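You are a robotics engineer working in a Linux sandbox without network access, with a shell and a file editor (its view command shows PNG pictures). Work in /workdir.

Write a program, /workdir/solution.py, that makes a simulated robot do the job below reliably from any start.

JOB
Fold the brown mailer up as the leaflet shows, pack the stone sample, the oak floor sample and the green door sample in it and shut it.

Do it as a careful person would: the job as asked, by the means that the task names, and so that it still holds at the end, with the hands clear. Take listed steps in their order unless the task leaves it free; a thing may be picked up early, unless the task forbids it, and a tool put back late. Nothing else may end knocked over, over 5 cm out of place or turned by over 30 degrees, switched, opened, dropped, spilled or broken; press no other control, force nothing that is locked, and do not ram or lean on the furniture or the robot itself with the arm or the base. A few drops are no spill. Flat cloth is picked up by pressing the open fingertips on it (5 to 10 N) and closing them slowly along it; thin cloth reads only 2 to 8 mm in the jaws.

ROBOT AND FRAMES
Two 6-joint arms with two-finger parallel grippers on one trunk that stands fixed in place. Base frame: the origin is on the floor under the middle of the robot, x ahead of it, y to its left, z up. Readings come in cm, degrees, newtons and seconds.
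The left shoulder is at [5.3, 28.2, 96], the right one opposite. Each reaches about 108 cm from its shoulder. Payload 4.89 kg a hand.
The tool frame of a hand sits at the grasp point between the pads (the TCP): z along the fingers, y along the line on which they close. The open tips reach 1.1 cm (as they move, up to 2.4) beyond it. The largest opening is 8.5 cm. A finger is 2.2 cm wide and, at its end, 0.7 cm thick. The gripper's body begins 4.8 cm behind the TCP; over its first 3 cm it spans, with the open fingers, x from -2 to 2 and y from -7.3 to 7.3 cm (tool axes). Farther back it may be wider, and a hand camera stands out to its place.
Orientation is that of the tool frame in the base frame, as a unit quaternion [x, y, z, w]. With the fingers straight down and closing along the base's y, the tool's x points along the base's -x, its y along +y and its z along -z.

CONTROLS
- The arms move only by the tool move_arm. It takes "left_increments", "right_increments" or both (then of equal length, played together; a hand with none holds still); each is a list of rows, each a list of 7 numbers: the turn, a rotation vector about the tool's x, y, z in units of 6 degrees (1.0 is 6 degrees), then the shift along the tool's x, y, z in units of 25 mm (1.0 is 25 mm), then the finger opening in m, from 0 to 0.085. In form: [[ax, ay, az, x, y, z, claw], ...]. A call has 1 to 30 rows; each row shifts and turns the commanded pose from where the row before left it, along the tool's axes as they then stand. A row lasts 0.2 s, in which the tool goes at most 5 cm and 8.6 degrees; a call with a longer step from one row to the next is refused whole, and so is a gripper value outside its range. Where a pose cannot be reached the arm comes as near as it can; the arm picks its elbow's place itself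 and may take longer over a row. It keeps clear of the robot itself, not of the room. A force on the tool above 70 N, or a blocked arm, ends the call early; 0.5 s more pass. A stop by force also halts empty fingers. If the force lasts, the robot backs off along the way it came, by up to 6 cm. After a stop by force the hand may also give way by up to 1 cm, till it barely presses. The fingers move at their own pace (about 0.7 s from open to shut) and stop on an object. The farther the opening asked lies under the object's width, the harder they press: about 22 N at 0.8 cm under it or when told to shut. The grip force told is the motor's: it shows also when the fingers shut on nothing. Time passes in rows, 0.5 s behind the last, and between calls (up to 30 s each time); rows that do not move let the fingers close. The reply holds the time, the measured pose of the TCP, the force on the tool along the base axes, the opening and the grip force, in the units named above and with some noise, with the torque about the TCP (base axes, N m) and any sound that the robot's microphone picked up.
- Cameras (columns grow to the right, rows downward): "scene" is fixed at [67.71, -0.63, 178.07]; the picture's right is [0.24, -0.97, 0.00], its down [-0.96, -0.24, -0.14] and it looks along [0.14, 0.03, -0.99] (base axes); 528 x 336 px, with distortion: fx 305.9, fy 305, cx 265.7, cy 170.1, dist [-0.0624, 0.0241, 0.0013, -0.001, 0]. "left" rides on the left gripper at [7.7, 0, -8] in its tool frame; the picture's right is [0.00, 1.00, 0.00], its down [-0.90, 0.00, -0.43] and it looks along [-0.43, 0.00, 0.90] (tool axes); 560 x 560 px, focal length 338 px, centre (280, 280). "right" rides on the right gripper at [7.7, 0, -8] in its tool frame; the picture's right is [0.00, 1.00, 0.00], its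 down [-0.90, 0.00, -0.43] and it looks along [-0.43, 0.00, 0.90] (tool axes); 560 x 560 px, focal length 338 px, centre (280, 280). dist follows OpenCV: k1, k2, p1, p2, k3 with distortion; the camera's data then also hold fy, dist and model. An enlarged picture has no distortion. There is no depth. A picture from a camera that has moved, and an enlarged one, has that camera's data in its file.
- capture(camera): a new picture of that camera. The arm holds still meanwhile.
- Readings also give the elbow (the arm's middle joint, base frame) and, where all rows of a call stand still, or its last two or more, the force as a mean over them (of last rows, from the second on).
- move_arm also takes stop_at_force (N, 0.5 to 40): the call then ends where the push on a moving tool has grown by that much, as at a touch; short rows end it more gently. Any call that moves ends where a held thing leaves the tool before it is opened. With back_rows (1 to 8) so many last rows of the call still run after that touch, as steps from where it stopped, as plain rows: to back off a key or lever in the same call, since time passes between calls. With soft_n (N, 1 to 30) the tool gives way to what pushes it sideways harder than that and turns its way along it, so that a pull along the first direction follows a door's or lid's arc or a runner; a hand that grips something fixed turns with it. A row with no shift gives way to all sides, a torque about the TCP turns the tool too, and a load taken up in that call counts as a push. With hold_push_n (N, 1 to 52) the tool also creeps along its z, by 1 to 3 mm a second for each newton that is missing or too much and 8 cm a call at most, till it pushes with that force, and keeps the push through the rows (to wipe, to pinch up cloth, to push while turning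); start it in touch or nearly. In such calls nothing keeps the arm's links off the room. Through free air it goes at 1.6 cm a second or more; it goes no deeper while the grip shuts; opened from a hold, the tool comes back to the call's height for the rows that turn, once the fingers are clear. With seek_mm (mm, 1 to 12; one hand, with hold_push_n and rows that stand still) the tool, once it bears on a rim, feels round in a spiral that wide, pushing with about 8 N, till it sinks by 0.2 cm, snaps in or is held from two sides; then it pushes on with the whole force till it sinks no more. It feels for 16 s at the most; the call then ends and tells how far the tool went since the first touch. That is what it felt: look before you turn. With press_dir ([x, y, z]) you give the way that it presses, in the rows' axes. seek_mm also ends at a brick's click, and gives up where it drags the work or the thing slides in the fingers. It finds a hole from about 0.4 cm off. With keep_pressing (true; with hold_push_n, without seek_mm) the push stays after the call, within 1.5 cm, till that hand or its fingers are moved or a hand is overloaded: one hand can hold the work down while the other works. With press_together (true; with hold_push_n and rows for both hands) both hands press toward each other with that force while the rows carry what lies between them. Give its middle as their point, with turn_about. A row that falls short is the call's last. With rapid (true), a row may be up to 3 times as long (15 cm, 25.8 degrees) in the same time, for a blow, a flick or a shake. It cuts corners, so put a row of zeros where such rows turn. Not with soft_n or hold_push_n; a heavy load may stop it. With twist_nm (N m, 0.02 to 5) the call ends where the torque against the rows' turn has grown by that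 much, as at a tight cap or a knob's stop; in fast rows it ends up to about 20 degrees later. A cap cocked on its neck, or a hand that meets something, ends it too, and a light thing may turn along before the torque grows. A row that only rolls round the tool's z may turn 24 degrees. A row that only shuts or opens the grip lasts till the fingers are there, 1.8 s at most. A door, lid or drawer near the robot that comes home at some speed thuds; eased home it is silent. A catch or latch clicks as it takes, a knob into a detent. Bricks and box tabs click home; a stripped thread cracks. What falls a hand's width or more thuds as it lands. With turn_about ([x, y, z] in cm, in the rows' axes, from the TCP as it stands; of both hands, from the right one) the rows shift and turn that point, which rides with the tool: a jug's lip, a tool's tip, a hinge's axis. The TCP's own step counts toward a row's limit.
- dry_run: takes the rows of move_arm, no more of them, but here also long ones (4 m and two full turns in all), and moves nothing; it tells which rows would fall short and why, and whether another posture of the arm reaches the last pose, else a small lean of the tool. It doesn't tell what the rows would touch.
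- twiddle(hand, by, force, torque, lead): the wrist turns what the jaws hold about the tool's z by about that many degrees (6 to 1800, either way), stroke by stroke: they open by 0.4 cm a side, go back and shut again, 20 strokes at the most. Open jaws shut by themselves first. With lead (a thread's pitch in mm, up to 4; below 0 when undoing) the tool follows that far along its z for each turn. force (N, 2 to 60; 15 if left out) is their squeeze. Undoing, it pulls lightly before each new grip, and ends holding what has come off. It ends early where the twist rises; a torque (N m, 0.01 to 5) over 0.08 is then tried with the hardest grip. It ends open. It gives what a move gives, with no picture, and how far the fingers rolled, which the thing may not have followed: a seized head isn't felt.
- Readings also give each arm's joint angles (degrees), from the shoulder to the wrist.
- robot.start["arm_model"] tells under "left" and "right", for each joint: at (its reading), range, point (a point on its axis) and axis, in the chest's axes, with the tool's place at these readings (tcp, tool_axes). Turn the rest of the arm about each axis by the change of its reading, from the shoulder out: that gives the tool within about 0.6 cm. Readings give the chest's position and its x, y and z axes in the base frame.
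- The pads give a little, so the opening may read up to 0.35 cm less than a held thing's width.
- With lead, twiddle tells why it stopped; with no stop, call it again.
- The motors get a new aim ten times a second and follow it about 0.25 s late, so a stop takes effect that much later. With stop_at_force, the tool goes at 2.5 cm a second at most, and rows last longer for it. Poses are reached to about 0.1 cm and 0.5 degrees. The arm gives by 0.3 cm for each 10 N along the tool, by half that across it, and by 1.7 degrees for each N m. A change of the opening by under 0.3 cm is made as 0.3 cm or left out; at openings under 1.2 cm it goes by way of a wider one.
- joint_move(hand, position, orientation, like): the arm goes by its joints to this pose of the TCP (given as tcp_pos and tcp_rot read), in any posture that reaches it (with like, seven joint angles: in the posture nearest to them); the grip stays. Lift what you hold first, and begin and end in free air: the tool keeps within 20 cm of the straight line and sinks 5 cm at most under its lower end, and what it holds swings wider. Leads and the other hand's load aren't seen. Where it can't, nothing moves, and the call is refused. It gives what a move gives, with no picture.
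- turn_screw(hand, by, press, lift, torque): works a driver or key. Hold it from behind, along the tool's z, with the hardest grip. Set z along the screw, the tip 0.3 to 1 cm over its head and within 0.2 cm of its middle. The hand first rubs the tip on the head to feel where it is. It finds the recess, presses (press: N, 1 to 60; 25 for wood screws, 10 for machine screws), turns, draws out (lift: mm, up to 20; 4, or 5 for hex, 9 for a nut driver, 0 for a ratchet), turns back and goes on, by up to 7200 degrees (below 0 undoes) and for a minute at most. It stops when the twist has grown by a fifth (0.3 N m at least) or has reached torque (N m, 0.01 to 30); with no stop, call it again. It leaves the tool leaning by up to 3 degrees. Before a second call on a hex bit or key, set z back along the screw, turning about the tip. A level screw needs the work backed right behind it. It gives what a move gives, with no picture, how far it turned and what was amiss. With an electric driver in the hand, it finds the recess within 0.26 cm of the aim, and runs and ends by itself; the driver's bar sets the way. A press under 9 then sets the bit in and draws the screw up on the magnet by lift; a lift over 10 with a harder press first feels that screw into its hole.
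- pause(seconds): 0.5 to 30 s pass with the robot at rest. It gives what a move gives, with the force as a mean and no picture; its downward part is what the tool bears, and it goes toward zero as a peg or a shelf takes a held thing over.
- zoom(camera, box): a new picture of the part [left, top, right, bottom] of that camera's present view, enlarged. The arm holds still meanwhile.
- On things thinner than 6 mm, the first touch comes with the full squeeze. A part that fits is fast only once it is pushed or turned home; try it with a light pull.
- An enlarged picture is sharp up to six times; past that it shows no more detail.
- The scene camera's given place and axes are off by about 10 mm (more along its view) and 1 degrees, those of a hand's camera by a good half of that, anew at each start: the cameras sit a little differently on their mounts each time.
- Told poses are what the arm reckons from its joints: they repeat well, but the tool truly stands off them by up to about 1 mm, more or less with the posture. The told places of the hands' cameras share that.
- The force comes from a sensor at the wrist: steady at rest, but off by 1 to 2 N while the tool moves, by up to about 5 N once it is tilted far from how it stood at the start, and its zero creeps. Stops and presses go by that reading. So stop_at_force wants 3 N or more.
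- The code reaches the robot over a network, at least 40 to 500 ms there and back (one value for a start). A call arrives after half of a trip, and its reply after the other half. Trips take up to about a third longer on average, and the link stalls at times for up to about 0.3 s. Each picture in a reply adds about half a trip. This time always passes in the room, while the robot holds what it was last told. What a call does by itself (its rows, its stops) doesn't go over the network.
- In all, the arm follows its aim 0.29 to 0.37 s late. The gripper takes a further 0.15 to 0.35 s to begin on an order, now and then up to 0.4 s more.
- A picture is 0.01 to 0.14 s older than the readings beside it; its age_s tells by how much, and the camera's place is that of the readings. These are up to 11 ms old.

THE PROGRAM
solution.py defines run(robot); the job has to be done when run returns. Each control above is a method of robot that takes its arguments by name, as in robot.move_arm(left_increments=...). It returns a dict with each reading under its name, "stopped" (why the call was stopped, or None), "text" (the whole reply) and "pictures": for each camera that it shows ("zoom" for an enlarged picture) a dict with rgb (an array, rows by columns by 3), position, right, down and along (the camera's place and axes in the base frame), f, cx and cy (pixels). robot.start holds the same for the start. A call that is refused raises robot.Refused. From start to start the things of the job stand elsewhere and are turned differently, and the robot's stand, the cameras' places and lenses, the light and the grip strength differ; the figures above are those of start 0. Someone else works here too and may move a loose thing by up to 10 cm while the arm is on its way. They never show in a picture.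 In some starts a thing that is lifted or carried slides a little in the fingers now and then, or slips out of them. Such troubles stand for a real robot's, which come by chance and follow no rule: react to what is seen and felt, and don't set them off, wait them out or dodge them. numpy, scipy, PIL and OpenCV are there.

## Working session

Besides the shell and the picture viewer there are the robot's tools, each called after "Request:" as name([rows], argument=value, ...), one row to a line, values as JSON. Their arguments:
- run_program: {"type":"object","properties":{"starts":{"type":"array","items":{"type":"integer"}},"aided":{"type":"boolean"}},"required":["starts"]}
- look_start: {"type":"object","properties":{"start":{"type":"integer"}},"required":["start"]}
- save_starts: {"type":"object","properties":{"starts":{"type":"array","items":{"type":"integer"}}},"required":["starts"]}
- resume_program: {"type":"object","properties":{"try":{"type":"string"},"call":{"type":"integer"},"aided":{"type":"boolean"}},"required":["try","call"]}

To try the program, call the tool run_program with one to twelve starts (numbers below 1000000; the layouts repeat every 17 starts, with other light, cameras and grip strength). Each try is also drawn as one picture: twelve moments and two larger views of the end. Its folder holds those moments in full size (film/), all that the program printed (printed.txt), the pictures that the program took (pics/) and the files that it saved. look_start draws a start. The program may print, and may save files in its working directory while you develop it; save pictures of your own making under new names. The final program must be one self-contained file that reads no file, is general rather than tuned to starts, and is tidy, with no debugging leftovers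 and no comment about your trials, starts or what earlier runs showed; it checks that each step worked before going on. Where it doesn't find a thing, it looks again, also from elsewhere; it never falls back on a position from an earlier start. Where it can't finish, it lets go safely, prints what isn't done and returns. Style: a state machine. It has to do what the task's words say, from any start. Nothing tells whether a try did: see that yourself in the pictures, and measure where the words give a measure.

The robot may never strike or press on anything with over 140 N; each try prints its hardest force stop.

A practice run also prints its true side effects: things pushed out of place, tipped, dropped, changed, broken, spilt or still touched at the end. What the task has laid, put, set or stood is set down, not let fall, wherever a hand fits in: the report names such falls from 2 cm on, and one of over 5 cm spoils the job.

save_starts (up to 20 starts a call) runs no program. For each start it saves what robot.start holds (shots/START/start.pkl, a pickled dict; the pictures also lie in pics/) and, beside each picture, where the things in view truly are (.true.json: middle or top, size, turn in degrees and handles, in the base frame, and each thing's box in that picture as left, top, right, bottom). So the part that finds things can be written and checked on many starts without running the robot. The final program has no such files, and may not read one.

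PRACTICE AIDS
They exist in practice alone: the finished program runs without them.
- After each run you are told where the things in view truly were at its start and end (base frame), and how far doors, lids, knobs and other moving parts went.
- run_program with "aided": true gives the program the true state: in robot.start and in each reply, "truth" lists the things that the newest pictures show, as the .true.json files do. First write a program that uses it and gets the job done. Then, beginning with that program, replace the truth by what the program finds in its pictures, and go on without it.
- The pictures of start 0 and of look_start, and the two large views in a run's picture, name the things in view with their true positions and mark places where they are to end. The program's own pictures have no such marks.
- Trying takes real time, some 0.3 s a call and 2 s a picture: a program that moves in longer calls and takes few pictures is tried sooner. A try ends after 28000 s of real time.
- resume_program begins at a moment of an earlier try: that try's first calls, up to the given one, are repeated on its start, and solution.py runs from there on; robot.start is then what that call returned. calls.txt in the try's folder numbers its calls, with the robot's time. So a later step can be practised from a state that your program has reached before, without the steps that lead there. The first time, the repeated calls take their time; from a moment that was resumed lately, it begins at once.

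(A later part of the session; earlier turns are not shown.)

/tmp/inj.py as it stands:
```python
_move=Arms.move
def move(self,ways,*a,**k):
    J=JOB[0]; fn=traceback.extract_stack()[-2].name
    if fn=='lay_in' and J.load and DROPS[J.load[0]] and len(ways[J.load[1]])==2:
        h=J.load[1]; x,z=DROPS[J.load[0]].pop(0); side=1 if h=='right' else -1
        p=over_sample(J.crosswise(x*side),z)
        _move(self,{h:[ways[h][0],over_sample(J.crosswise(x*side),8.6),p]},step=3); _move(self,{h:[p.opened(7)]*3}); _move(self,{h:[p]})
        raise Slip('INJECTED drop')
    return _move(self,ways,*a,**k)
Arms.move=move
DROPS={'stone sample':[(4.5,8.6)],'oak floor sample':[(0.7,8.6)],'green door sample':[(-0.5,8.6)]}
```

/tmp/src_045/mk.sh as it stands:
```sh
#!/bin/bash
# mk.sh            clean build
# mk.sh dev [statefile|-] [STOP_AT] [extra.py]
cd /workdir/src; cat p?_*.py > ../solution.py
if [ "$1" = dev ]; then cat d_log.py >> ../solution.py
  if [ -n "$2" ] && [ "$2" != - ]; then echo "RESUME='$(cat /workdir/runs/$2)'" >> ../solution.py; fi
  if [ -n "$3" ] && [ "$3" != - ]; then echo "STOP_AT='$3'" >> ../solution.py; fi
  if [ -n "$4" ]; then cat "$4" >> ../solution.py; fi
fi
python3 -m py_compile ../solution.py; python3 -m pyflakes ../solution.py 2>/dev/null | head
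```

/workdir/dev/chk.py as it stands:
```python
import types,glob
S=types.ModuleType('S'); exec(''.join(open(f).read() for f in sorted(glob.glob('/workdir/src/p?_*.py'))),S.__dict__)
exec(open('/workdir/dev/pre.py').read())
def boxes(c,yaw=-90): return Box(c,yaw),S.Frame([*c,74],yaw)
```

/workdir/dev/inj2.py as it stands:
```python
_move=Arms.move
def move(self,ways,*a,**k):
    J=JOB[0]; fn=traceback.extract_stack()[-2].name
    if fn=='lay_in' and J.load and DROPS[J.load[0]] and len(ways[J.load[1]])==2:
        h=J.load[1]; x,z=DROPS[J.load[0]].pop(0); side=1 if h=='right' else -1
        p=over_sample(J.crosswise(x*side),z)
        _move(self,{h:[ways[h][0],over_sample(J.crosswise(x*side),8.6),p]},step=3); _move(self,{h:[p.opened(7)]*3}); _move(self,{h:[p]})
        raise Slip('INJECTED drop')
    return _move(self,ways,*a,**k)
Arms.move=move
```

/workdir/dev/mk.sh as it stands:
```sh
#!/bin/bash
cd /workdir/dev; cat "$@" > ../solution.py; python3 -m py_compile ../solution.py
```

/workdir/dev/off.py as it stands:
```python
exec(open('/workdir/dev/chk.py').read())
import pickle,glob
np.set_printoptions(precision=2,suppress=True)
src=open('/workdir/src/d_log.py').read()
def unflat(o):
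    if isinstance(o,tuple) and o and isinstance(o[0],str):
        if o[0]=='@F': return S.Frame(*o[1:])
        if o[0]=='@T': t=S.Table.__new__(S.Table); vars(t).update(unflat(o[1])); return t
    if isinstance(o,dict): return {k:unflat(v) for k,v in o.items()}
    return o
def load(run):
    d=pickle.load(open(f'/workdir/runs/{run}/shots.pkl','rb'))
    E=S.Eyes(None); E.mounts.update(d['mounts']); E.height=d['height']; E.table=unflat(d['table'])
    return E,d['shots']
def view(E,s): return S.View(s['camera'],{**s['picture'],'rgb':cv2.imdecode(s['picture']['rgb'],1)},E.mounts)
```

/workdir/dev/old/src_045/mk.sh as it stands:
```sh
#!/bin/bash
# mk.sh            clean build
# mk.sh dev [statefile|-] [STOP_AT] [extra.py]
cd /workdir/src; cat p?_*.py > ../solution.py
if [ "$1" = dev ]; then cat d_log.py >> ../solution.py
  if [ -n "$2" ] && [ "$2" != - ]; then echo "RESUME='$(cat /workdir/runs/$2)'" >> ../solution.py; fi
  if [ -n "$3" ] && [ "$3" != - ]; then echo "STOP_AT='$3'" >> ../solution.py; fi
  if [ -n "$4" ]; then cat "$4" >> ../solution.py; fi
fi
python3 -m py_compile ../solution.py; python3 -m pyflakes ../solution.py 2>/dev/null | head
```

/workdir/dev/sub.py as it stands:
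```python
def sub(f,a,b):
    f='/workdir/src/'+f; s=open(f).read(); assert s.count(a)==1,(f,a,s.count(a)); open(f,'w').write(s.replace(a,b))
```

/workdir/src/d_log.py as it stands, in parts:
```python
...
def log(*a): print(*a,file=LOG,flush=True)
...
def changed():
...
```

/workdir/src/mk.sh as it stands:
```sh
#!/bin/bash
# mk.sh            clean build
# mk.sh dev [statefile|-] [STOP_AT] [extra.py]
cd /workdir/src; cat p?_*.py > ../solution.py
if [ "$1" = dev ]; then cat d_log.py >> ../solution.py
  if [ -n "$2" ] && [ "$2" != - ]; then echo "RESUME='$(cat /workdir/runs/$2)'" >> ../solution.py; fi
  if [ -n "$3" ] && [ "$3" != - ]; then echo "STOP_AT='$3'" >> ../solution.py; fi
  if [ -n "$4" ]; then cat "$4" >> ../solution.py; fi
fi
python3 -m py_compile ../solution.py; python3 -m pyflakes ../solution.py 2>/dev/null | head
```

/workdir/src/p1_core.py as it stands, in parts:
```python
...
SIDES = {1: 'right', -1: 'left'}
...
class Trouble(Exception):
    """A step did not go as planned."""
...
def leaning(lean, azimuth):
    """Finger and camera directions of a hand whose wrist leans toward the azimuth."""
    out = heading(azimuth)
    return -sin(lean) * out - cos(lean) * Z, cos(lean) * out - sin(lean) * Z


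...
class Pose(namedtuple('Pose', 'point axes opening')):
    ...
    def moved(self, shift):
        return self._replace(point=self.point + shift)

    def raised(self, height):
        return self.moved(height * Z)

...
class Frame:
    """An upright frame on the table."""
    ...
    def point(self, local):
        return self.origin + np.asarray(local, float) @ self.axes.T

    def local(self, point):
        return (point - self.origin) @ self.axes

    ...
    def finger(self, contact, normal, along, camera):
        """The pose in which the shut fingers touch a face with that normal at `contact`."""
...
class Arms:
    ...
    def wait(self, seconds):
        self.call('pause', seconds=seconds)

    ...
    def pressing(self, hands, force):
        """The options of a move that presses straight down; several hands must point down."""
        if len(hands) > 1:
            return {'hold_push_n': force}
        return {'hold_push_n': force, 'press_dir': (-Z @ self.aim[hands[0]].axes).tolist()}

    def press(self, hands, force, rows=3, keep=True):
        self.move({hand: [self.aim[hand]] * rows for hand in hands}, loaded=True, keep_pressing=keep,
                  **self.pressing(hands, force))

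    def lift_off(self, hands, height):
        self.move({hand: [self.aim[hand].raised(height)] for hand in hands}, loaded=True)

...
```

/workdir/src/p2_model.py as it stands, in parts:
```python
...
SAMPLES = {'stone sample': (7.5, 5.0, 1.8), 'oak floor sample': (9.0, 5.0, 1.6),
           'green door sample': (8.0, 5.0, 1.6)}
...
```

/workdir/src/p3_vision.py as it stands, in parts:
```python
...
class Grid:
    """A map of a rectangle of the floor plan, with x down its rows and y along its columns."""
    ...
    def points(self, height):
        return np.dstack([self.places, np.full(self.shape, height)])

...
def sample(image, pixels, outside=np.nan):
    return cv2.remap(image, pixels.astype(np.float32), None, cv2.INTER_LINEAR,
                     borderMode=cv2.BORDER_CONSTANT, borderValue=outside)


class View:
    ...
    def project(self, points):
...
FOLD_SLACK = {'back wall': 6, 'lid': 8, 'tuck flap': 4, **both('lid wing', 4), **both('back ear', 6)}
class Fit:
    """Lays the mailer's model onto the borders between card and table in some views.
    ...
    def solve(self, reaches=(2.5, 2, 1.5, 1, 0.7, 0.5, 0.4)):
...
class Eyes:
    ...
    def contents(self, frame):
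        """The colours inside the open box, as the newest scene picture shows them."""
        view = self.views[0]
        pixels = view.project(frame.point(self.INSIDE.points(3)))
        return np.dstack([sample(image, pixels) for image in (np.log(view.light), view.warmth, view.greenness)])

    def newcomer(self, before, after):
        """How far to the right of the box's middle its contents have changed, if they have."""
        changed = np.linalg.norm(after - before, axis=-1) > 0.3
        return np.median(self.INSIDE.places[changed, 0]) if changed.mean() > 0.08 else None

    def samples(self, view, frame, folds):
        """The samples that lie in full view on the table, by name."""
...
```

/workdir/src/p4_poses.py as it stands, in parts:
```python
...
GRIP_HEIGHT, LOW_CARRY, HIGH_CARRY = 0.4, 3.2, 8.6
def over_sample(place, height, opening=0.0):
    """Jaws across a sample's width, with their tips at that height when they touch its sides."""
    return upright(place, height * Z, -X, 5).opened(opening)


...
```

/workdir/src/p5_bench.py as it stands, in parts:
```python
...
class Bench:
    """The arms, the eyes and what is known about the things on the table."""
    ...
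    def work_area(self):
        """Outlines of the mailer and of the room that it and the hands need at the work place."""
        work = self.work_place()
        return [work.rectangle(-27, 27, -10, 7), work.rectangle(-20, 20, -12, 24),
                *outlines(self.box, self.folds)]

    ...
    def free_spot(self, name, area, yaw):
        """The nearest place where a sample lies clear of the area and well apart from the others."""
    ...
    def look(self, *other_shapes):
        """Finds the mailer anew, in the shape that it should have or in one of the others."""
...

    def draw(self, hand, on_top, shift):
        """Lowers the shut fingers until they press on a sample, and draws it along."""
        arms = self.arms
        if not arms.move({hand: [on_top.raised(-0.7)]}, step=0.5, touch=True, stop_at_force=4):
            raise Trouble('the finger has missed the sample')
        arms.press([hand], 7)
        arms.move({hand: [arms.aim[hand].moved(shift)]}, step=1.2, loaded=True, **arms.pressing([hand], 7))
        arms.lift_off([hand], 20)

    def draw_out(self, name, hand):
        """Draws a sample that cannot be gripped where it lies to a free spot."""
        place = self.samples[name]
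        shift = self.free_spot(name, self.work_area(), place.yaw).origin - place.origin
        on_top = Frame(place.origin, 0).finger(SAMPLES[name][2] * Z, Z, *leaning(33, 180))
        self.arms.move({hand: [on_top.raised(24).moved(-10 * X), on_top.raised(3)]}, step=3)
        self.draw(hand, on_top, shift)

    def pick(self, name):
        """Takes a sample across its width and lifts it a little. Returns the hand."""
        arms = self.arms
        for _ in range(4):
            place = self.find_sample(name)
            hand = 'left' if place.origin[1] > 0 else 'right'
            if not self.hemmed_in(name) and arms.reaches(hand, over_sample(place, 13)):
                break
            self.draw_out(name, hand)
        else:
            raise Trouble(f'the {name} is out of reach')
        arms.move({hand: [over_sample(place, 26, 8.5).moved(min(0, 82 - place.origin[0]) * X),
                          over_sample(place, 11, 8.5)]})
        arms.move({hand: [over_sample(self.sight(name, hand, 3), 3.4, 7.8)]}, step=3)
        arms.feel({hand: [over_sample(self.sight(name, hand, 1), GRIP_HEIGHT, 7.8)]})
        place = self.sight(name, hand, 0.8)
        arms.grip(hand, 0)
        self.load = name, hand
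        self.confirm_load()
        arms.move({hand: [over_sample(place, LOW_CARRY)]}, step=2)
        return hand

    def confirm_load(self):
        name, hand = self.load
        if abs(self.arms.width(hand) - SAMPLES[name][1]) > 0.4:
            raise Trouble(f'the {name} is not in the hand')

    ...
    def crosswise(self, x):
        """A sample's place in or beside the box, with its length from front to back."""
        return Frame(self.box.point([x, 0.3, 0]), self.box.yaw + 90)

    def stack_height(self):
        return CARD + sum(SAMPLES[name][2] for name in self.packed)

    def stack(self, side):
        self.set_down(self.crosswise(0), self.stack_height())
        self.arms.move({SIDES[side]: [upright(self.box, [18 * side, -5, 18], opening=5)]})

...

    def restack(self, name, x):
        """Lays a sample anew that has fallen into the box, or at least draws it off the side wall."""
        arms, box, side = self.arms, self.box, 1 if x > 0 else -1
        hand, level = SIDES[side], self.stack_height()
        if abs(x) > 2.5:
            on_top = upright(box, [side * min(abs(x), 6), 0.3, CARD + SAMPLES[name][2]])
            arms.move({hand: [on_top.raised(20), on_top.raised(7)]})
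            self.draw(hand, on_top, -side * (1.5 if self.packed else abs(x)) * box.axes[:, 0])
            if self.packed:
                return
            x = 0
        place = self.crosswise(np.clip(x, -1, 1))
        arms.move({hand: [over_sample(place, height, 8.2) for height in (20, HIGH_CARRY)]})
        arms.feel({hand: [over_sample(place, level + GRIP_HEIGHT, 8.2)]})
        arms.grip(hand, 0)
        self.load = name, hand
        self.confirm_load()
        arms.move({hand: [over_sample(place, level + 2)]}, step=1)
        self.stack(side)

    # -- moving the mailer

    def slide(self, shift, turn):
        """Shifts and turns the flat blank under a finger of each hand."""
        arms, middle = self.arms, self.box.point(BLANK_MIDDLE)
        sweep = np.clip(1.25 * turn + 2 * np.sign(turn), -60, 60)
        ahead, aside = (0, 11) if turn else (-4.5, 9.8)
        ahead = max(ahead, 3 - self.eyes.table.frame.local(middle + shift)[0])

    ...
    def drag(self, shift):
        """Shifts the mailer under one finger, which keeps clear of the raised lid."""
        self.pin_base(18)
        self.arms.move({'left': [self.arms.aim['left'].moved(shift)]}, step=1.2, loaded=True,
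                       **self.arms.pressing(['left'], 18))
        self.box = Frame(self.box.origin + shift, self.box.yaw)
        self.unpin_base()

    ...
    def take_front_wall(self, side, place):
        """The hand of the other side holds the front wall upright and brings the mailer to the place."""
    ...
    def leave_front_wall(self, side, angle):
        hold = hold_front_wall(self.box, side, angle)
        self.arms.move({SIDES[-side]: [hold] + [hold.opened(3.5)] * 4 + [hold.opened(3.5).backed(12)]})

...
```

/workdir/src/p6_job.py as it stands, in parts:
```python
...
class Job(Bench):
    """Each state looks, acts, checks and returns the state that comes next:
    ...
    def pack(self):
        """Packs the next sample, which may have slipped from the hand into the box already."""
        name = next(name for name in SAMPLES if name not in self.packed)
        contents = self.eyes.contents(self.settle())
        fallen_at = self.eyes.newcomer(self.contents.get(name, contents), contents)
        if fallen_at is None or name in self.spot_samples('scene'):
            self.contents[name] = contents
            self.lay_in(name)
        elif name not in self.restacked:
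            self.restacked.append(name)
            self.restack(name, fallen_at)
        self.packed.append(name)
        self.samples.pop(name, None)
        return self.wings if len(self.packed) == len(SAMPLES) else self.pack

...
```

```bash
cd /workdir; src/mk.sh dev 049_start42/state_245.txt - /tmp/inj.py
```

```text
(no output)
```

Request:
resume_program(try="049_start42", call=245, aided=true)

```text
start 42: the program ran to its end; ended at 645 s after 153 calls; force stops 0; side effects: sample stone was dropped, not set down; sample oak was dropped, not set down; sample door was dropped, not set down; stone sample was let fall 8 cm into its place; oak floor sample was let fall 8 cm into its place; green door sample was let fall 6 cm into its place; picture: runs/050_start42/film.png
truly, at the start (base frame, cm): brown mailer middle [82.9, 4.2, 74.1], turned 140.0 degrees; stone sample middle [75.4, 36.4, 74.9], turned -27.0 degrees; brown mailer inside top [82.6, 3.9, 74.3], turned 140.0 degrees; oak floor sample middle [78.4, -30.6, 74.8], turned -3.0 degrees; green door sample middle [94.4, 37.8, 74.8], turned 28.0 degrees; brown mailer tuck flap middle [65.4, -16.7, 74.1], turned to -0.0 degrees (shut 90.0, open 0.0); brown mailer right lid wing middle [62.5, -3.0, 74.1], turned to 0.0 degrees (shut 90.0, open 0.0); brown mailer lid middle [71.0, -10.0, 74.1], turned to -0.0 degrees (shut 90.0, open 0.0); brown mailer right inner wall middle [67.6, 16.9, 74.1], turned to 0.0 degrees (shut 90.0, open 0.0); brown mailer left lid wing middle [79.4, -17.1, 74.1], turned to 0.0 degrees (shut 90.0, open 0.0); brown mailer right wall top middle [70.2, 14.7, 74.1], turned to 0.0 degrees (shut 90.0, open 0.0); brown mailer right back ear middle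 [67.6, 5.0, 74.1], turned to 0.0 degrees (shut 90.0, open 0.0); brown mailer back wall middle [76.9, -3.0, 74.1], turned to -0.0 degrees (shut 90.0, open 0.0); brown mailer right outer wall middle [72.9, 12.5, 74.1], turned to 0.0 degrees (shut 90.0, open 0.0); brown mailer right front ear middle [79.4, 19.0, 74.1], turned to -0.0 degrees (shut 90.0, open 0.0); brown mailer left back ear middle [86.4, -10.7, 74.1], turned to 0.0 degrees (shut 90.0, open 0.0)
truly, at the end (base frame, cm): brown mailer middle [69.5, 0.7, 74.1], turned -86.0 degrees; brown mailer left wall top middle [68.8, 10.2, 80.5], turned to 90.0 degrees (shut 90.0, open 0.0); brown mailer right wall top middle [70.1, -8.8, 80.4], turned to 93.0 degrees (shut 90.0, open 0.0); brown mailer left outer wall middle [68.8, 10.5, 77.3], turned to 89.6 degrees (shut 90.0, open 0.0); brown mailer left inner wall middle [68.9, 9.8, 77.3], turned to 89.3 degrees (shut 90.0, open 0.0); brown mailer left lid wing middle [69.0, 8.8, 77.9], turned to 103.3 degrees (shut 90.0, open 0.0); brown mailer right outer wall middle [70.1, -9.1, 77.3], turned to 89.6 degrees (shut 90.0, open 0.0); brown mailer right lid wing middle [70.0, -7.7, 77.9], turned to 98.1 degrees (shut 90.0, open 0.0); brown mailer right inner wall middle [70.1, -8.4, 77.3], turned to 86.4 degrees (shut 90.0, open 0.0)
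truly, parts that move: brown mailer tuck flap turns from 90 (shut) to 0 (open) degrees: -0 at the start, -3.3 to 113.4 on the way, 88.3 at the end; brown mailer right lid wing turns from 90 (shut) to 0 (open) degrees: 0 at the start, -0.6 to 172 on the way, 98.1 at the end; brown mailer lid turns from 90 (shut) to 0 (open) degrees: -0 at the start, -37.6 to 91.3 on the way, 91.2 at the end; brown mailer right inner wall turns from 90 (shut) to 0 (open) degrees: 0 at the start, 0 to 109.1 on the way, 86.4 at the end; brown mailer left lid wing turns from 90 (shut) to 0 (open) degrees: 0 at the start, 0 to 172 on the way, 103.3 at the end; brown mailer right wall top turns from 90 (shut) to 0 (open) degrees: 0 at the start, 0 to 99.3 on the way, 93 at the end; brown mailer right back ear turns from 90 (shut) to 0 (open) degrees: 0 at the start, -78.9 to 162.5 on the way, 89.5 at the end; brown mailer back wall turns from 90 (shut) to 0 (open) degrees: -0 at the start, -0 to 161.3 on the way, 91 at the end
pack: INJECTED drop
pack: the stone sample is not in the hand
pack: INJECTED drop
pack: the oak floor sample is not in the hand
pack: INJECTED drop
pack: the green door sample is not in the hand
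The mailer is folded, packed and shut.
```

```bash
cd /workdir; dev/lg 050 245 999 | grep -E 'NOTE|TROUBLE|restack|draw|set_down|stack|END' | cut -c1-130
```

```text
TROUBLE INJECTED drop
NOTE newcomer -5.5 0.34
#272 442s restack:1158 l[-5.4 0.2 9.1]F[0 0 0]w0.0 box[0.1 -0.3]0   
#273 446s draw:1059 l[-5.5 0.4 1.9]F[0 0 1]w0.0   STOP:the force 
#274 448s draw:1061 l[-5.5 0.4 1.9]F[-1 -2 8]w0.0    
#275 450s draw:1062 l[0.1 0.4 1.8]F[1 1 6]w0.0 box[0.8 -0.1]0 sto@[69.0, 5.6, 76.4]5  
#276 451s draw:1063 l[-0.1 0.3 21.6]F[0 0 -1]w0.0  sto@[68.9, 6.5, 75.2]5  
#277 453s restack:1164 l[0 0.2 9.4]F[0 0 0]w8.24    
#278 457s restack:1165 l[0 0.3 1.9]F[0 -1 4]w8.29    
#279 459s restack:1166 l[0.3 0.5 1.9]F[5 -2 28]w0.0 box[2.4 0.2]0 sto@[69.2, 4.5, 75.2]5  
TROUBLE the stone sample is not in the hand
NOTE newcomer -4.5 0.37
TROUBLE INJECTED drop
NOTE newcomer 2.0 0.14
#313 498s restack:1164 r[1 0.1 9.4]F[0 0 0]w8.21    
#314 501s restack:1165 r[1 0.3 3.4]F[0 0 0]w8.21    
#315 504s restack:1166 r[1 0.3 2.2]F[0 0 0]w0.0    
TROUBLE the oak floor sample is not in the hand
NOTE newcomer 2.0 0.14
TROUBLE INJECTED drop
NOTE newcomer 1.0 0.33
#349 548s restack:1164 r[0.9 0.2 9.5]F[0 0 0]w8.24    
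#350 550s restack:1165 r[1 0.3 4.9]F[0 0 1]w8.24    
#351 552s restack:1166 r[1 0.3 3.8]F[0 0 1]w0.0    
TROUBLE the green door sample is not in the hand
NOTE newcomer 1.0 0.33
END shut bawa=91 frwa=89 Lbaea=90 Lfrea=90 Linwa=89 Lliwi=103 Louwa=90 Lwato=90 li=91 Rbaea=90 Rfrea=90 Rinwa=86 Rliwi=98 Rouwa=90
```

```bash
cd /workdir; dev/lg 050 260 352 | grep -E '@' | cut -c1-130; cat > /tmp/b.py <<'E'
exec(open('/workdir/dev/off.py').read())
E,shots=load('050_start42'); ims=[]
for s in shots:
    if s['camera']=='scene' and s['state']=='pack' and 'look' not in s and any(t['call']==s['call']+2 and 'look' in t for t in shots):
        v=view(E,s); m=s['truth']['brown mailer']; F=S.Frame([*m['centre'][:2],74],m['yaw'])
        ims.append(S.sample(cv2.imdecode(s['picture']['rgb'],1)[...,::-1].copy(),v.project(F.point(S.Grid((-12,-9),(12,9),.1).points(3))),0).transpose(1,0,2)[::-1]); print(s['call'],end=' ')
ims+=[ims[0]*0]*(-len(ims)%5)
cv2.imwrite('/tmp/v.png',np.vstack([np.hstack(ims[i:i+5]) for i in range(0,len(ims),5)]))
E
python3 /tmp/b.py
```

```text
#262 428s lay_in:1149 l[-4.5 0.4 8.6]F[-1 0 -2]w4.99  sto@[68.6, 7.6, 83.1]1  
#263 430s lay_in:1149 l[-4.5 0.3 9.1]F[0 0 0]w7.05 box[0.3 -0.2]1 sto@[68.7, 7.5, 75.2]5  
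#275 450s draw:1062 l[0.1 0.4 1.8]F[1 1 6]w0.0 box[0.8 -0.1]0 sto@[69.0, 5.6, 76.4]5  
#276 451s draw:1063 l[-0.1 0.3 21.6]F[0 0 -1]w0.0  sto@[68.9, 6.5, 75.2]5  
#279 459s restack:1166 l[0.3 0.5 1.9]F[5 -2 28]w0.0 box[2.4 0.2]0 sto@[69.2, 4.5, 75.2]5  
#299 478s pick:1092 r[37.5 8.3 3.2]F[0 0 -1]w4.99  oak@[78.5, -36.5, 77.5]-1  
#300 481s lay_in:1145 r[16.9 0.3 3.1]F[1 0 -1]w4.99  oak@[69.7, -16.2, 77.4]1  
#303 484s lay_in:1149 r[0.7 0.2 8.5]F[1 0 -1]w4.99  oak@[69.2, 0.0, 82.8]1  
#304 485s lay_in:1149 r[0.7 0.3 9.1]F[0 0 -1]w6.99  oak@[69.4, -0.8, 75.1]2  
#335 527s pick:1092 l[-36.1 26.7 3.2]F[0 0 -1]w5.05  gre@[94.4, 37.8, 77.7]29  
#336 530s lay_in:1145 l[-16.9 0.3 3.1]F[0 0 -1]w5.05  gre@[68.6, 17.7, 77.5]3  
#339 534s lay_in:1149 l[0.5 0.3 8.7]F[-1 0 -1]w5.05  gre@[69.2, 0.2, 83.1]3  
#340 535s lay_in:1149 l[0.5 0.3 9.1]F[0 0 0]w6.99  gre@[68.5, -0.8, 76.8]-17  
246 268 283 287 309 319 323 345 355 
```

View /tmp/v.png

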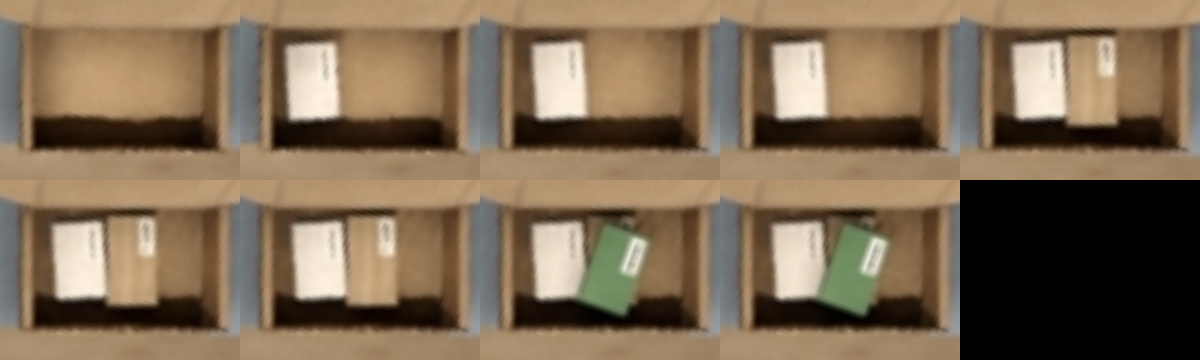

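```bash
cd /workdir; cat > /tmp/e.py <<'E'
import sys; sys.path.insert(0,'/workdir/dev')
from sub import sub
s=open('/workdir/src/p5_bench.py').read()
a=s.index("    def draw(self"); b=s.index("    def pick(")
s=s[:a]+'''    def draw_out(self, name, hand):
        """Presses a slanted finger on a sample that cannot be gripped and draws it to a free spot."""
        arms, place = self.arms, self.samples[name]
        shift = self.free_spot(name, self.work_area(), place.yaw).origin - place.origin
        top = Frame(place.origin, 0).finger(SAMPLES[name][2] * Z, Z, *leaning(33, 180))
        arms.move({hand: [top.raised(24).moved(-10 * X), top.raised(3)]}, step=3)
        if not arms.move({hand: [top.raised(-0.7)]}, step=0.5, touch=True, stop_at_force=4):
            raise Trouble(f'the {name} was missed')
        arms.press([hand], 7)
        arms.move({hand: [arms.aim[hand].moved(shift)]}, step=1.2, loaded=True, **arms.pressing([hand], 7))
        arms.lift_off([hand], 24)

'''+s[b:]
a=s.index("    def restack"); b=s.index("    # -- moving the mailer")
s=s[:a]+'''    def restack(self, name, x):
        """Takes up a sample that has fallen into the box and lays it down squarely."""
        arms, side = self.arms, 1 if x > 0 else -1
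        hand, level, place = SIDES[side], self.stack_height(), self.crosswise(np.clip(x, -1.6, 1.6))
        arms.move({hand: [over_sample(place, height, 8.5) for height in (20, level + 4)]})
        arms.move({hand: [over_sample(place, level - 0.4, 8.5)]}, stop_at_force=6)
        arms.move({hand: [over_sample(place, level + GRIP_HEIGHT, opening) for opening in (7.5, 6.5, 0)]})
        arms.wait(0.6)
        self.load = name, hand
        self.confirm_load()
        arms.move({hand: [over_sample(place, level + 2)]}, step=1)
        self.stack(side)

'''+s[b:]
open('/workdir/src/p5_bench.py','w').write(s)
sub('p3_vision.py','''        changed = np.linalg.norm(after - before, axis=-1) > 0.3
        return np.median(self.INSIDE.places[changed, 0]) if changed.mean() > 0.08 else None
''','''        change = np.abs(after - before)
        if np.mean(np.linalg.norm(change, axis=-1) > 0.3) < 0.08:
            return None
        weights = np.linalg.norm(change * [0.15, 1, 1], axis=-1) ** 4
        return np.average(self.INSIDE.places[..., 0], weights=weights)
''')
sub('p6_job.py','''        elif name not in self.restacked:''','''        elif name not in self.restacked and abs(fallen_at) < 3:''')
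E
python3 /tmp/e.py; cat > /tmp/b.py <<'E'
exec(open('/workdir/dev/off.py').read())
for run in ('050_start42','047_start2'):
  E,shots=load(run); prev=None
  for i,s in enumerate(shots):
    if s['camera']=='scene' and s['state']=='pack' and i+2<len(shots) and 'look' in shots[i+2] and len(shots[i+2]['look'][3])==2:
        o,y,sh,_=shots[i+2]['look']; E.views=[view(E,t) for t in shots[i:i+3]]
        F=S.Fit(E.views,S.Frame(o,y),sh[0],{n:S.FOLD_SLACK[n] for n in S.FOLD_SLACK if n in sh[0]}).solve().frame
        c=E.contents(F); T=shots[i+2]['truth']
        print(s['call'],None if prev is None else E.newcomer(prev,c),[(n[:3],F.local(np.array(T[n]['centre']))[[0,2]].round(1).tolist()) for n in S.SAMPLES if abs(F.local(np.array(T[n]['centre']))[0])<9]); prev=c
E
python3 /tmp/b.py
```

```text
246 None []
268 -5.087367301727922 [('sto', [-4.6, 0.9])]
283 -5.894763839295248 [('sto', [-3.8, 0.9])]
287 None [('sto', [-3.8, 0.9])]
309 1.4321222297969 [('sto', [-3.8, 0.9]), ('oak', [1.5, 0.8])]
319 None [('sto', [-3.8, 0.9]), ('oak', [1.5, 0.8])]
323 None [('sto', [-3.8, 0.9]), ('oak', [1.5, 0.8])]
345 1.3473272815082544 [('sto', [-3.8, 0.9]), ('oak', [1.5, 0.8]), ('gre', [1.5, 2.5])]
355 None [('sto', [-3.8, 0.9]), ('oak', [1.5, 0.8]), ('gre', [1.5, 2.5])]
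268 None []
287 None []
306 None []
325 None []
347 -0.3824247802082587 [('sto', [0.0, 1.1])]
366 5.0260568948061595 [('sto', [0.0, 1.1]), ('oak', [6.2, 1.0])]
370 None [('sto', [0.0, 1.1]), ('oak', [6.2, 1.0])]
```

```bash
cd /workdir; sed -i 's/np.clip(x, -1.6, 1.6)/np.clip(x, -1.3, 1.3)/' src/p5_bench.py; (cat dev/inj2.py; echo "DROPS={'stone sample':[(1.8,8.6)],'oak floor sample':[(0.7,8.6)],'green door sample':[(-0.3,8.6)]}") > /tmp/inj.py; src/mk.sh dev 049_start42/state_245.txt wings /tmp/inj.py
```

```text
(no output)
```

Request:
resume_program(try="049_start42", call=245, aided=true)

```text
start 42: the program ran to its end; ended at 544 s after 100 calls; force stops 0; side effects: sample stone was dropped, not set down; stone sample was let fall 8 cm into its place; green door sample was let fall 4 cm into its place; picture: runs/051_start42/film.png
truly, at the start (base frame, cm): brown mailer middle [82.9, 4.2, 74.1], turned 140.0 degrees; stone sample middle [75.4, 36.4, 74.9], turned -27.0 degrees; brown mailer inside top [82.6, 3.9, 74.3], turned 140.0 degrees; oak floor sample middle [78.4, -30.6, 74.8], turned -3.0 degrees; green door sample middle [94.4, 37.8, 74.8], turned 28.0 degrees; brown mailer tuck flap middle [65.4, -16.7, 74.1], turned to -0.0 degrees (shut 90.0, open 0.0); brown mailer right lid wing middle [62.5, -3.0, 74.1], turned to 0.0 degrees (shut 90.0, open 0.0); brown mailer lid middle [71.0, -10.0, 74.1], turned to -0.0 degrees (shut 90.0, open 0.0); brown mailer right inner wall middle [67.6, 16.9, 74.1], turned to 0.0 degrees (shut 90.0, open 0.0); brown mailer left lid wing middle [79.4, -17.1, 74.1], turned to 0.0 degrees (shut 90.0, open 0.0); brown mailer right wall top middle [70.2, 14.7, 74.1], turned to 0.0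 degrees (shut 90.0, open 0.0); brown mailer right back ear middle [67.6, 5.0, 74.1], turned to 0.0 degrees (shut 90.0, open 0.0); brown mailer back wall middle [76.9, -3.0, 74.1], turned to -0.0 degrees (shut 90.0, open 0.0); brown mailer right outer wall middle [72.9, 12.5, 74.1], turned to 0.0 degrees (shut 90.0, open 0.0); brown mailer right front ear middle [79.4, 19.0, 74.1], turned to -0.0 degrees (shut 90.0, open 0.0); brown mailer left back ear middle [86.4, -10.7, 74.1], turned to 0.0 degrees (shut 90.0, open 0.0)
truly, at the end (base frame, cm): brown mailer middle [68.0, 2.8, 74.1], turned -89.0 degrees; stone sample middle [68.7, 3.1, 75.2], turned 3.0 degrees; brown mailer inside top [68.4, 2.8, 74.3], turned -89.0 degrees; oak floor sample middle [68.8, 2.9, 76.9], turned 1.0 degrees; green door sample middle [68.8, 0.9, 78.5], turned 6.0 degrees; brown mailer left lid wing middle [75.9, 14.0, 86.3], turned to 0.2 degrees (shut 90.0, open 0.0); brown mailer left wall top middle [67.9, 12.4, 80.4], turned to 90.9 degrees (shut 90.0, open 0.0); brown mailer right lid wing middle [76.2, -8.1, 86.3], turned to 1.3 degrees (shut 90.0, open 0.0); brown mailer tuck flap middle [78.8, 3.0, 94.5], turned to -1.3 degrees (shut 90.0, open 0.0); brown mailer left outer wall middle [67.9, 12.7, 77.3], turned to 89.6 degrees (shut 90.0, open 0.0); brown mailer left inner wall middle [67.9, 12.0, 77.3], turned to 88.5 degrees (shut 90.0, open 0.0); brown mailer right wall top middle [68.1, -6.7, 80.4], turned to 93.2 degrees (shut 90.0, open 0.0); brown mailer lid middle [76.0, 2.9, 86.2], turned to -17.0 degrees (shut 90.0, open 0.0); brown mailer right outer wall middle [68.1, -7.0, 77.3], turned to 89.6 degrees (shut 90.0, open 0.0); brown mailer right inner wall middle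 [68.1, -6.3, 77.3], turned to 86.2 degrees (shut 90.0, open 0.0)
truly, parts that move: brown mailer tuck flap turns from 90 (shut) to 0 (open) degrees: -0 at the start, -1.3 to -0 on the way, -1.3 at the end; brown mailer right lid wing turns from 90 (shut) to 0 (open) degrees: 0 at the start, 0 to 1.3 on the way, 1.3 at the end; brown mailer lid turns from 90 (shut) to 0 (open) degrees: -0 at the start, -17 to -0 on the way, -17 at the end; brown mailer right inner wall turns from 90 (shut) to 0 (open) degrees: 0 at the start, 0 to 86.2 on the way, 86.2 at the end; brown mailer left lid wing turns from 90 (shut) to 0 (open) degrees: 0 at the start, 0 to 0.2 on the way, 0.2 at the end; brown mailer right wall top turns from 90 (shut) to 0 (open) degrees: 0 at the start, 0 to 93.2 on the way, 93.2 at the end; brown mailer right back ear turns from 90 (shut) to 0 (open) degrees: 0 at the start, 0 to 0 on the way, 0 at the end; brown mailer back wall turns from 90 (shut) to 0 (open) degrees: -0 at the start, -0 to 89.3 on the way, 89.3 at the end
pack: INJECTED drop
pack: INJECTED drop
pack: INJECTED drop
```

```bash
cd /workdir; dev/lg 051 245 999 | grep -E 'NOTE|TROUBLE|restack|set_down|stack|END|lay_in.*w[67]' | cut -c1-130
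```

```text
#263 430s lay_in:1147 l[-1.9 0.4 9.1]F[1 0 -1]w7.05  sto@[68.7, 4.9, 75.2]5  
TROUBLE INJECTED drop
NOTE newcomer -2.498629482915224 0.27
#272 442s restack:1154 l[-1.3 0.1 5.1]F[0 0 0]w8.53    
#273 445s restack:1155 l[-1.3 0.3 1]F[0 0 0]w8.53    
#274 447s restack:1156 l[-1.4 0.4 0.7]F[0 -1 0]w5.13 box[0.2 -0.3]0 sto@[68.7, 4.5, 75.2]4  
#275 449s restack:1157    
#276 450s restack:1160 l[-1.3 0.2 2.3]F[0 0 -2]w5.13  sto@[68.6, 4.4, 76.7]4  
#277 451s set_down:1102 l[0.1 0.4 2.3]F[0 0 -2]w5.13  sto@[68.8, 3.0, 76.8]4  
#278 454s set_down:1103 l[0 0.3 0.7]F[0 0 0]w5.13  sto@[68.7, 3.1, 75.2]4 STOP:the force 
#279 455s set_down:1105 l[0 0.3 1.1]F[0 0 0]w6.64    
#280 457s set_down:1107 l[-0.1 0.3 14.4]F[0 0 -1]w6.64    
#281 459s stack:1135 l[-18 -5.1 17.9]F[0 0 0]w5.05    
#300 482s lay_in:1147 r[0.8 0.3 9.1]F[0 -1 0]w6.99  oak@[68.8, 2.3, 76.9]7  
TROUBLE INJECTED drop
NOTE newcomer 0.34365672238445033 0.28
#309 495s restack:1154 r[0.4 0.3 7]F[0 0 0]w8.53 box[0.1 -0.3]0   
#310 497s restack:1155 r[0.4 0.3 2.7]F[0 0 0]w8.47    
#311 500s restack:1156 r[0.3 0.3 2.5]F[1 0 3]w4.99  oak@[68.8, 2.6, 76.9]1  
#312 501s restack:1157    
#313 502s restack:1160 r[0.4 0.3 4.1]F[1 0 -1]w4.99  oak@[68.8, 2.6, 78.4]1  
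#314 503s set_down:1102 r[0 0.3 4.1]F[1 -1 0]w4.99    
#315 505s set_down:1103 r[0 0.3 2.6]F[1 0 2]w4.99  oak@[68.8, 2.9, 76.9]1 STOP:the force 
#316 507s set_down:1105 r[0 0.3 2.9]F[1 0 1]w6.61    
#317 509s set_down:1107 r[0 0.2 14.3]F[0 0 -1]w6.61    
#318 510s stack:1135 r[18 -4.9 18]F[0 0 0]w4.99    
#337 535s lay_in:1147 l[0.3 0.4 9]F[0 0 0]w6.99  gre@[68.8, 0.9, 78.5]6  
TROUBLE INJECTED drop
NOTE newcomer 3.1662652976130894 0.33
END wings bawa=89 frwa=90 Lbaea=90 Lfrea=90 Linwa=88 Louwa=90 Lwato=91 li=-17 Rbaea=90 Rfrea=90 Rinwa=86 Rouwa=90 Rwato=93
```

```bash
cd /workdir; cat > /tmp/e.py <<'E'
import sys; sys.path.insert(0,'/workdir/dev')
from sub import sub
sub('p5_bench.py','''        """Takes up a sample that has fallen into the box and lays it down squarely."""
        arms, side = self.arms, 1 if x > 0 else -1
        hand, level, place = SIDES[side], self.stack_height(), self.crosswise(np.clip(x, -1.3, 1.3))
''','''        """Takes up a sample that has fallen into the box, if the hand fits, and lays it down squarely."""
        arms, side, room = self.arms, 1 if x > 0 else -1, 2.4 if self.packed else 1.3
        if abs(x) > room + 1.8:
            return
        hand, level, place = SIDES[side], self.stack_height(), self.crosswise(np.clip(x, -room, room))
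''')
sub('p5_bench.py','''        arms.move({hand: [over_sample(place, level + 2)]}, step=1)
        self.stack(side)''','''        arms.move({hand: [over_sample(place, level + LOW_CARRY)]}, step=2)
        self.stack(side)''')
sub('p6_job.py',' and abs(fallen_at) < 3:',':')
E
python3 /tmp/e.py; src/mk.sh dev 049_start42/state_245.txt - /tmp/inj.py
```

```text
(no output)
```

Request:
resume_program(try="049_start42", call=245, aided=true)

```text
start 42: the program ran to its end; ended at 652 s after 151 calls; force stops 0; side effects: sample stone was dropped, not set down; stone sample was let fall 8 cm into its place; picture: runs/052_start42/film.png
truly, at the start (base frame, cm): brown mailer middle [82.9, 4.2, 74.1], turned 140.0 degrees; stone sample middle [75.4, 36.4, 74.9], turned -27.0 degrees; brown mailer inside top [82.6, 3.9, 74.3], turned 140.0 degrees; oak floor sample middle [78.4, -30.6, 74.8], turned -3.0 degrees; green door sample middle [94.4, 37.8, 74.8], turned 28.0 degrees; brown mailer tuck flap middle [65.4, -16.7, 74.1], turned to -0.0 degrees (shut 90.0, open 0.0); brown mailer right lid wing middle [62.5, -3.0, 74.1], turned to 0.0 degrees (shut 90.0, open 0.0); brown mailer lid middle [71.0, -10.0, 74.1], turned to -0.0 degrees (shut 90.0, open 0.0); brown mailer right inner wall middle [67.6, 16.9, 74.1], turned to 0.0 degrees (shut 90.0, open 0.0); brown mailer left lid wing middle [79.4, -17.1, 74.1], turned to 0.0 degrees (shut 90.0, open 0.0); brown mailer right wall top middle [70.2, 14.7, 74.1], turned to 0.0 degrees (shut 90.0, open 0.0); brown mailer right back ear middle [67.6, 5.0, 74.1], turned to 0.0 degrees (shut 90.0, open 0.0); brown mailer back wall middle [76.9, -3.0, 74.1], turned to -0.0 degrees (shut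 90.0, open 0.0); brown mailer right outer wall middle [72.9, 12.5, 74.1], turned to 0.0 degrees (shut 90.0, open 0.0); brown mailer right front ear middle [79.4, 19.0, 74.1], turned to -0.0 degrees (shut 90.0, open 0.0); brown mailer left back ear middle [86.4, -10.7, 74.1], turned to 0.0 degrees (shut 90.0, open 0.0)
truly, at the end (base frame, cm): brown mailer middle [69.1, 3.3, 74.1], turned -86.0 degrees; brown mailer left wall top middle [68.4, 12.8, 80.4], turned to 90.9 degrees (shut 90.0, open 0.0); brown mailer left outer wall middle [68.4, 13.1, 77.3], turned to 89.6 degrees (shut 90.0, open 0.0); brown mailer left lid wing middle [68.6, 11.4, 77.9], turned to 103.3 degrees (shut 90.0, open 0.0); brown mailer left inner wall middle [68.5, 12.4, 77.3], turned to 88.5 degrees (shut 90.0, open 0.0); brown mailer right wall top middle [69.7, -6.2, 80.4], turned to 93.2 degrees (shut 90.0, open 0.0); brown mailer lid middle [69.1, 3.3, 80.2], turned to 91.2 degrees (shut 90.0, open 0.0); brown mailer right outer wall middle [69.7, -6.5, 77.3], turned to 89.6 degrees (shut 90.0, open 0.0); brown mailer right inner wall middle [69.7, -5.8, 77.3], turned to 86.2 degrees (shut 90.0, open 0.0); brown mailer right lid wing middle [69.6, -5.1, 77.9], turned to 97.9 degrees (shut 90.0, open 0.0)
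truly, parts that move: brown mailer tuck flap turns from 90 (shut) to 0 (open) degrees: -0 at the start, -1.3 to 113.4 on the way, 88.4 at the end; brown mailer right lid wing turns from 90 (shut) to 0 (open) degrees: 0 at the start, -0.9 to 172 on the way, 97.9 at the end; brown mailer lid turns from 90 (shut) to 0 (open) degrees: -0 at the start, -18.2 to 91.2 on the way, 91.2 at the end; brown mailer right inner wall turns from 90 (shut) to 0 (open) degrees: 0 at the start, 0 to 86.2 on the way, 86.2 at the end; brown mailer left lid wing turns from 90 (shut) to 0 (open) degrees: 0 at the start, 0 to 172 on the way, 103.3 at the end; brown mailer right wall top turns from 90 (shut) to 0 (open) degrees: 0 at the start, 0 to 93.2 on the way, 93.2 at the end; brown mailer right back ear turns from 90 (shut) to 0 (open) degrees: 0 at the start, 0 to 0 on the way, 0 at the end; brown mailer back wall turns from 90 (shut) to 0 (open) degrees: -0 at the start, -0 to 91.2 on the way, 91 at the end
pack: INJECTED drop
pack: INJECTED drop
pack: INJECTED drop
The mailer is folded, packed and shut.
```

```bash
cd /workdir; cat > dev/inj3.py <<'E'
ONCE={'fw','pack','lid','side'}
_fw=Job.front_wall
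def front_wall(self):
    if 'fw' in ONCE:
        ONCE.remove('fw'); old=self.look(); self.drag(np.array([5.,-3,0])); self.box=old; log('NOTE displaced')
    return _fw(self)
Job.front_wall=front_wall
_pk=Job.pack
def pack(self):
    if 'pack' in ONCE and len(self.packed)==1:
        ONCE.remove('pack'); old=self.look(); self.take_front_wall(1,Frame(old.origin+[7,-6,0],old.yaw+18)); self.leave_front_wall(1,90); self.box=old; log('NOTE displaced')
    return _pk(self)
Job.pack=pack
_sw=Job.side_wall
def side_wall(self):
    if 'side' in ONCE and len(self.walls_locked)==1:
        ONCE.remove('side'); old=self.look(); self.take_front_wall(-1,Frame(old.origin+[8,4,0],old.yaw-12)); self.leave_front_wall(-1,90); self.box=old; log('NOTE displaced')
    return _sw(self)
Job.side_wall=side_wall
_pl=Bench.press_lid_home
def pl(self):
    _pl(self)
    if 'lid' in ONCE: ONCE.remove('lid'); raise Trouble('INJECTED after lid')
Bench.press_lid_home=pl
E
src/mk.sh dev 049_start42/state_86.txt - /workdir/dev/inj3.py
```

```text
(no output)
```

Request:
resume_program(try="049_start42", call=86, aided=true)

```text
start 42: the program ran to its end; ended at 717 s after 352 calls; force stops 0; side effects: none; picture: runs/053_start42/film.png
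truly, at the start (base frame, cm): brown mailer middle [82.9, 4.2, 74.1], turned 140.0 degrees; stone sample middle [75.4, 36.4, 74.9], turned -27.0 degrees; brown mailer inside top [82.6, 3.9, 74.3], turned 140.0 degrees; oak floor sample middle [78.4, -30.6, 74.8], turned -3.0 degrees; green door sample middle [94.4, 37.8, 74.8], turned 28.0 degrees; brown mailer tuck flap middle [65.4, -16.7, 74.1], turned to -0.0 degrees (shut 90.0, open 0.0); brown mailer right lid wing middle [62.5, -3.0, 74.1], turned to 0.0 degrees (shut 90.0, open 0.0); brown mailer lid middle [71.0, -10.0, 74.1], turned to -0.0 degrees (shut 90.0, open 0.0); brown mailer right inner wall middle [67.6, 16.9, 74.1], turned to 0.0 degrees (shut 90.0, open 0.0); brown mailer left lid wing middle [79.4, -17.1, 74.1], turned to 0.0 degrees (shut 90.0, open 0.0); brown mailer right wall top middle [70.2, 14.7, 74.1], turned to 0.0 degrees (shut 90.0, open 0.0); brown mailer right back ear middle [67.6, 5.0, 74.1], turned to 0.0 degrees (shut 90.0, open 0.0); brown mailer back wall middle [76.9, -3.0, 74.1], turned to -0.0 degrees (shut 90.0, open 0.0); brown mailer right outer wall middle [72.9, 12.5, 74.1], turned to 0.0 degrees (shut 90.0, open 0.0); brown mailer right front ear middle [79.4, 19.0, 74.1], turned to -0.0 degrees (shut 90.0, open 0.0); brown mailer left back ear middle [86.4, -10.7, 74.1], turned to 0.0 degrees (shut 90.0, open 0.0)
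truly, at the end (base frame, cm): brown mailer middle [69.8, 3.1, 74.1], turned -90.0 degrees; brown mailer left wall top middle [69.7, 12.6, 80.5], turned to 90.2 degrees (shut 90.0, open 0.0); brown mailer left outer wall middle [69.7, 12.9, 77.3], turned to 89.6 degrees (shut 90.0, open 0.0); brown mailer left inner wall middle [69.7, 12.2, 77.3], turned to 89.2 degrees (shut 90.0, open 0.0); brown mailer left lid wing middle [69.8, 11.2, 77.9], turned to 103.3 degrees (shut 90.0, open 0.0); brown mailer right wall top middle [69.9, -6.5, 80.4], turned to 93.0 degrees (shut 90.0, open 0.0); brown mailer right outer wall middle [69.9, -6.8, 77.3], turned to 89.6 degrees (shut 90.0, open 0.0); brown mailer lid middle [69.8, 3.1, 80.2], turned to 91.4 degrees (shut 90.0, open 0.0); brown mailer right inner wall middle [69.8, -6.1, 77.3], turned to 86.3 degrees (shut 90.0, open 0.0); brown mailer right lid wing middle [69.9, -5.3, 77.9], turned to 98.0 degrees (shut 90.0, open 0.0)
truly, parts that move: brown mailer tuck flap turns from 90 (shut) to 0 (open) degrees: -0 at the start, -2.7 to 113.5 on the way, 88.3 at the end; brown mailer right lid wing turns from 90 (shut) to 0 (open) degrees: 0 at the start, -0.5 to 172 on the way, 98 at the end; brown mailer lid turns from 90 (shut) to 0 (open) degrees: -0 at the start, -39.3 to 91.5 on the way, 91.4 at the end; brown mailer right inner wall turns from 90 (shut) to 0 (open) degrees: 0 at the start, 0 to 108.6 on the way, 86.3 at the end; brown mailer left lid wing turns from 90 (shut) to 0 (open) degrees: 0 at the start, 0 to 172 on the way, 103.3 at the end; brown mailer right wall top turns from 90 (shut) to 0 (open) degrees: 0 at the start, 0 to 99.2 on the way, 93 at the end; brown mailer right back ear turns from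 90 (shut) to 0 (open) degrees: 0 at the start, -78.8 to 164.2 on the way, 89.5 at the end; brown mailer back wall turns from 90 (shut) to 0 (open) degrees: -0 at the start, -0 to 161.3 on the way, 90.8 at the end
shut: INJECTED after lid
The mailer is folded, packed and shut.
```

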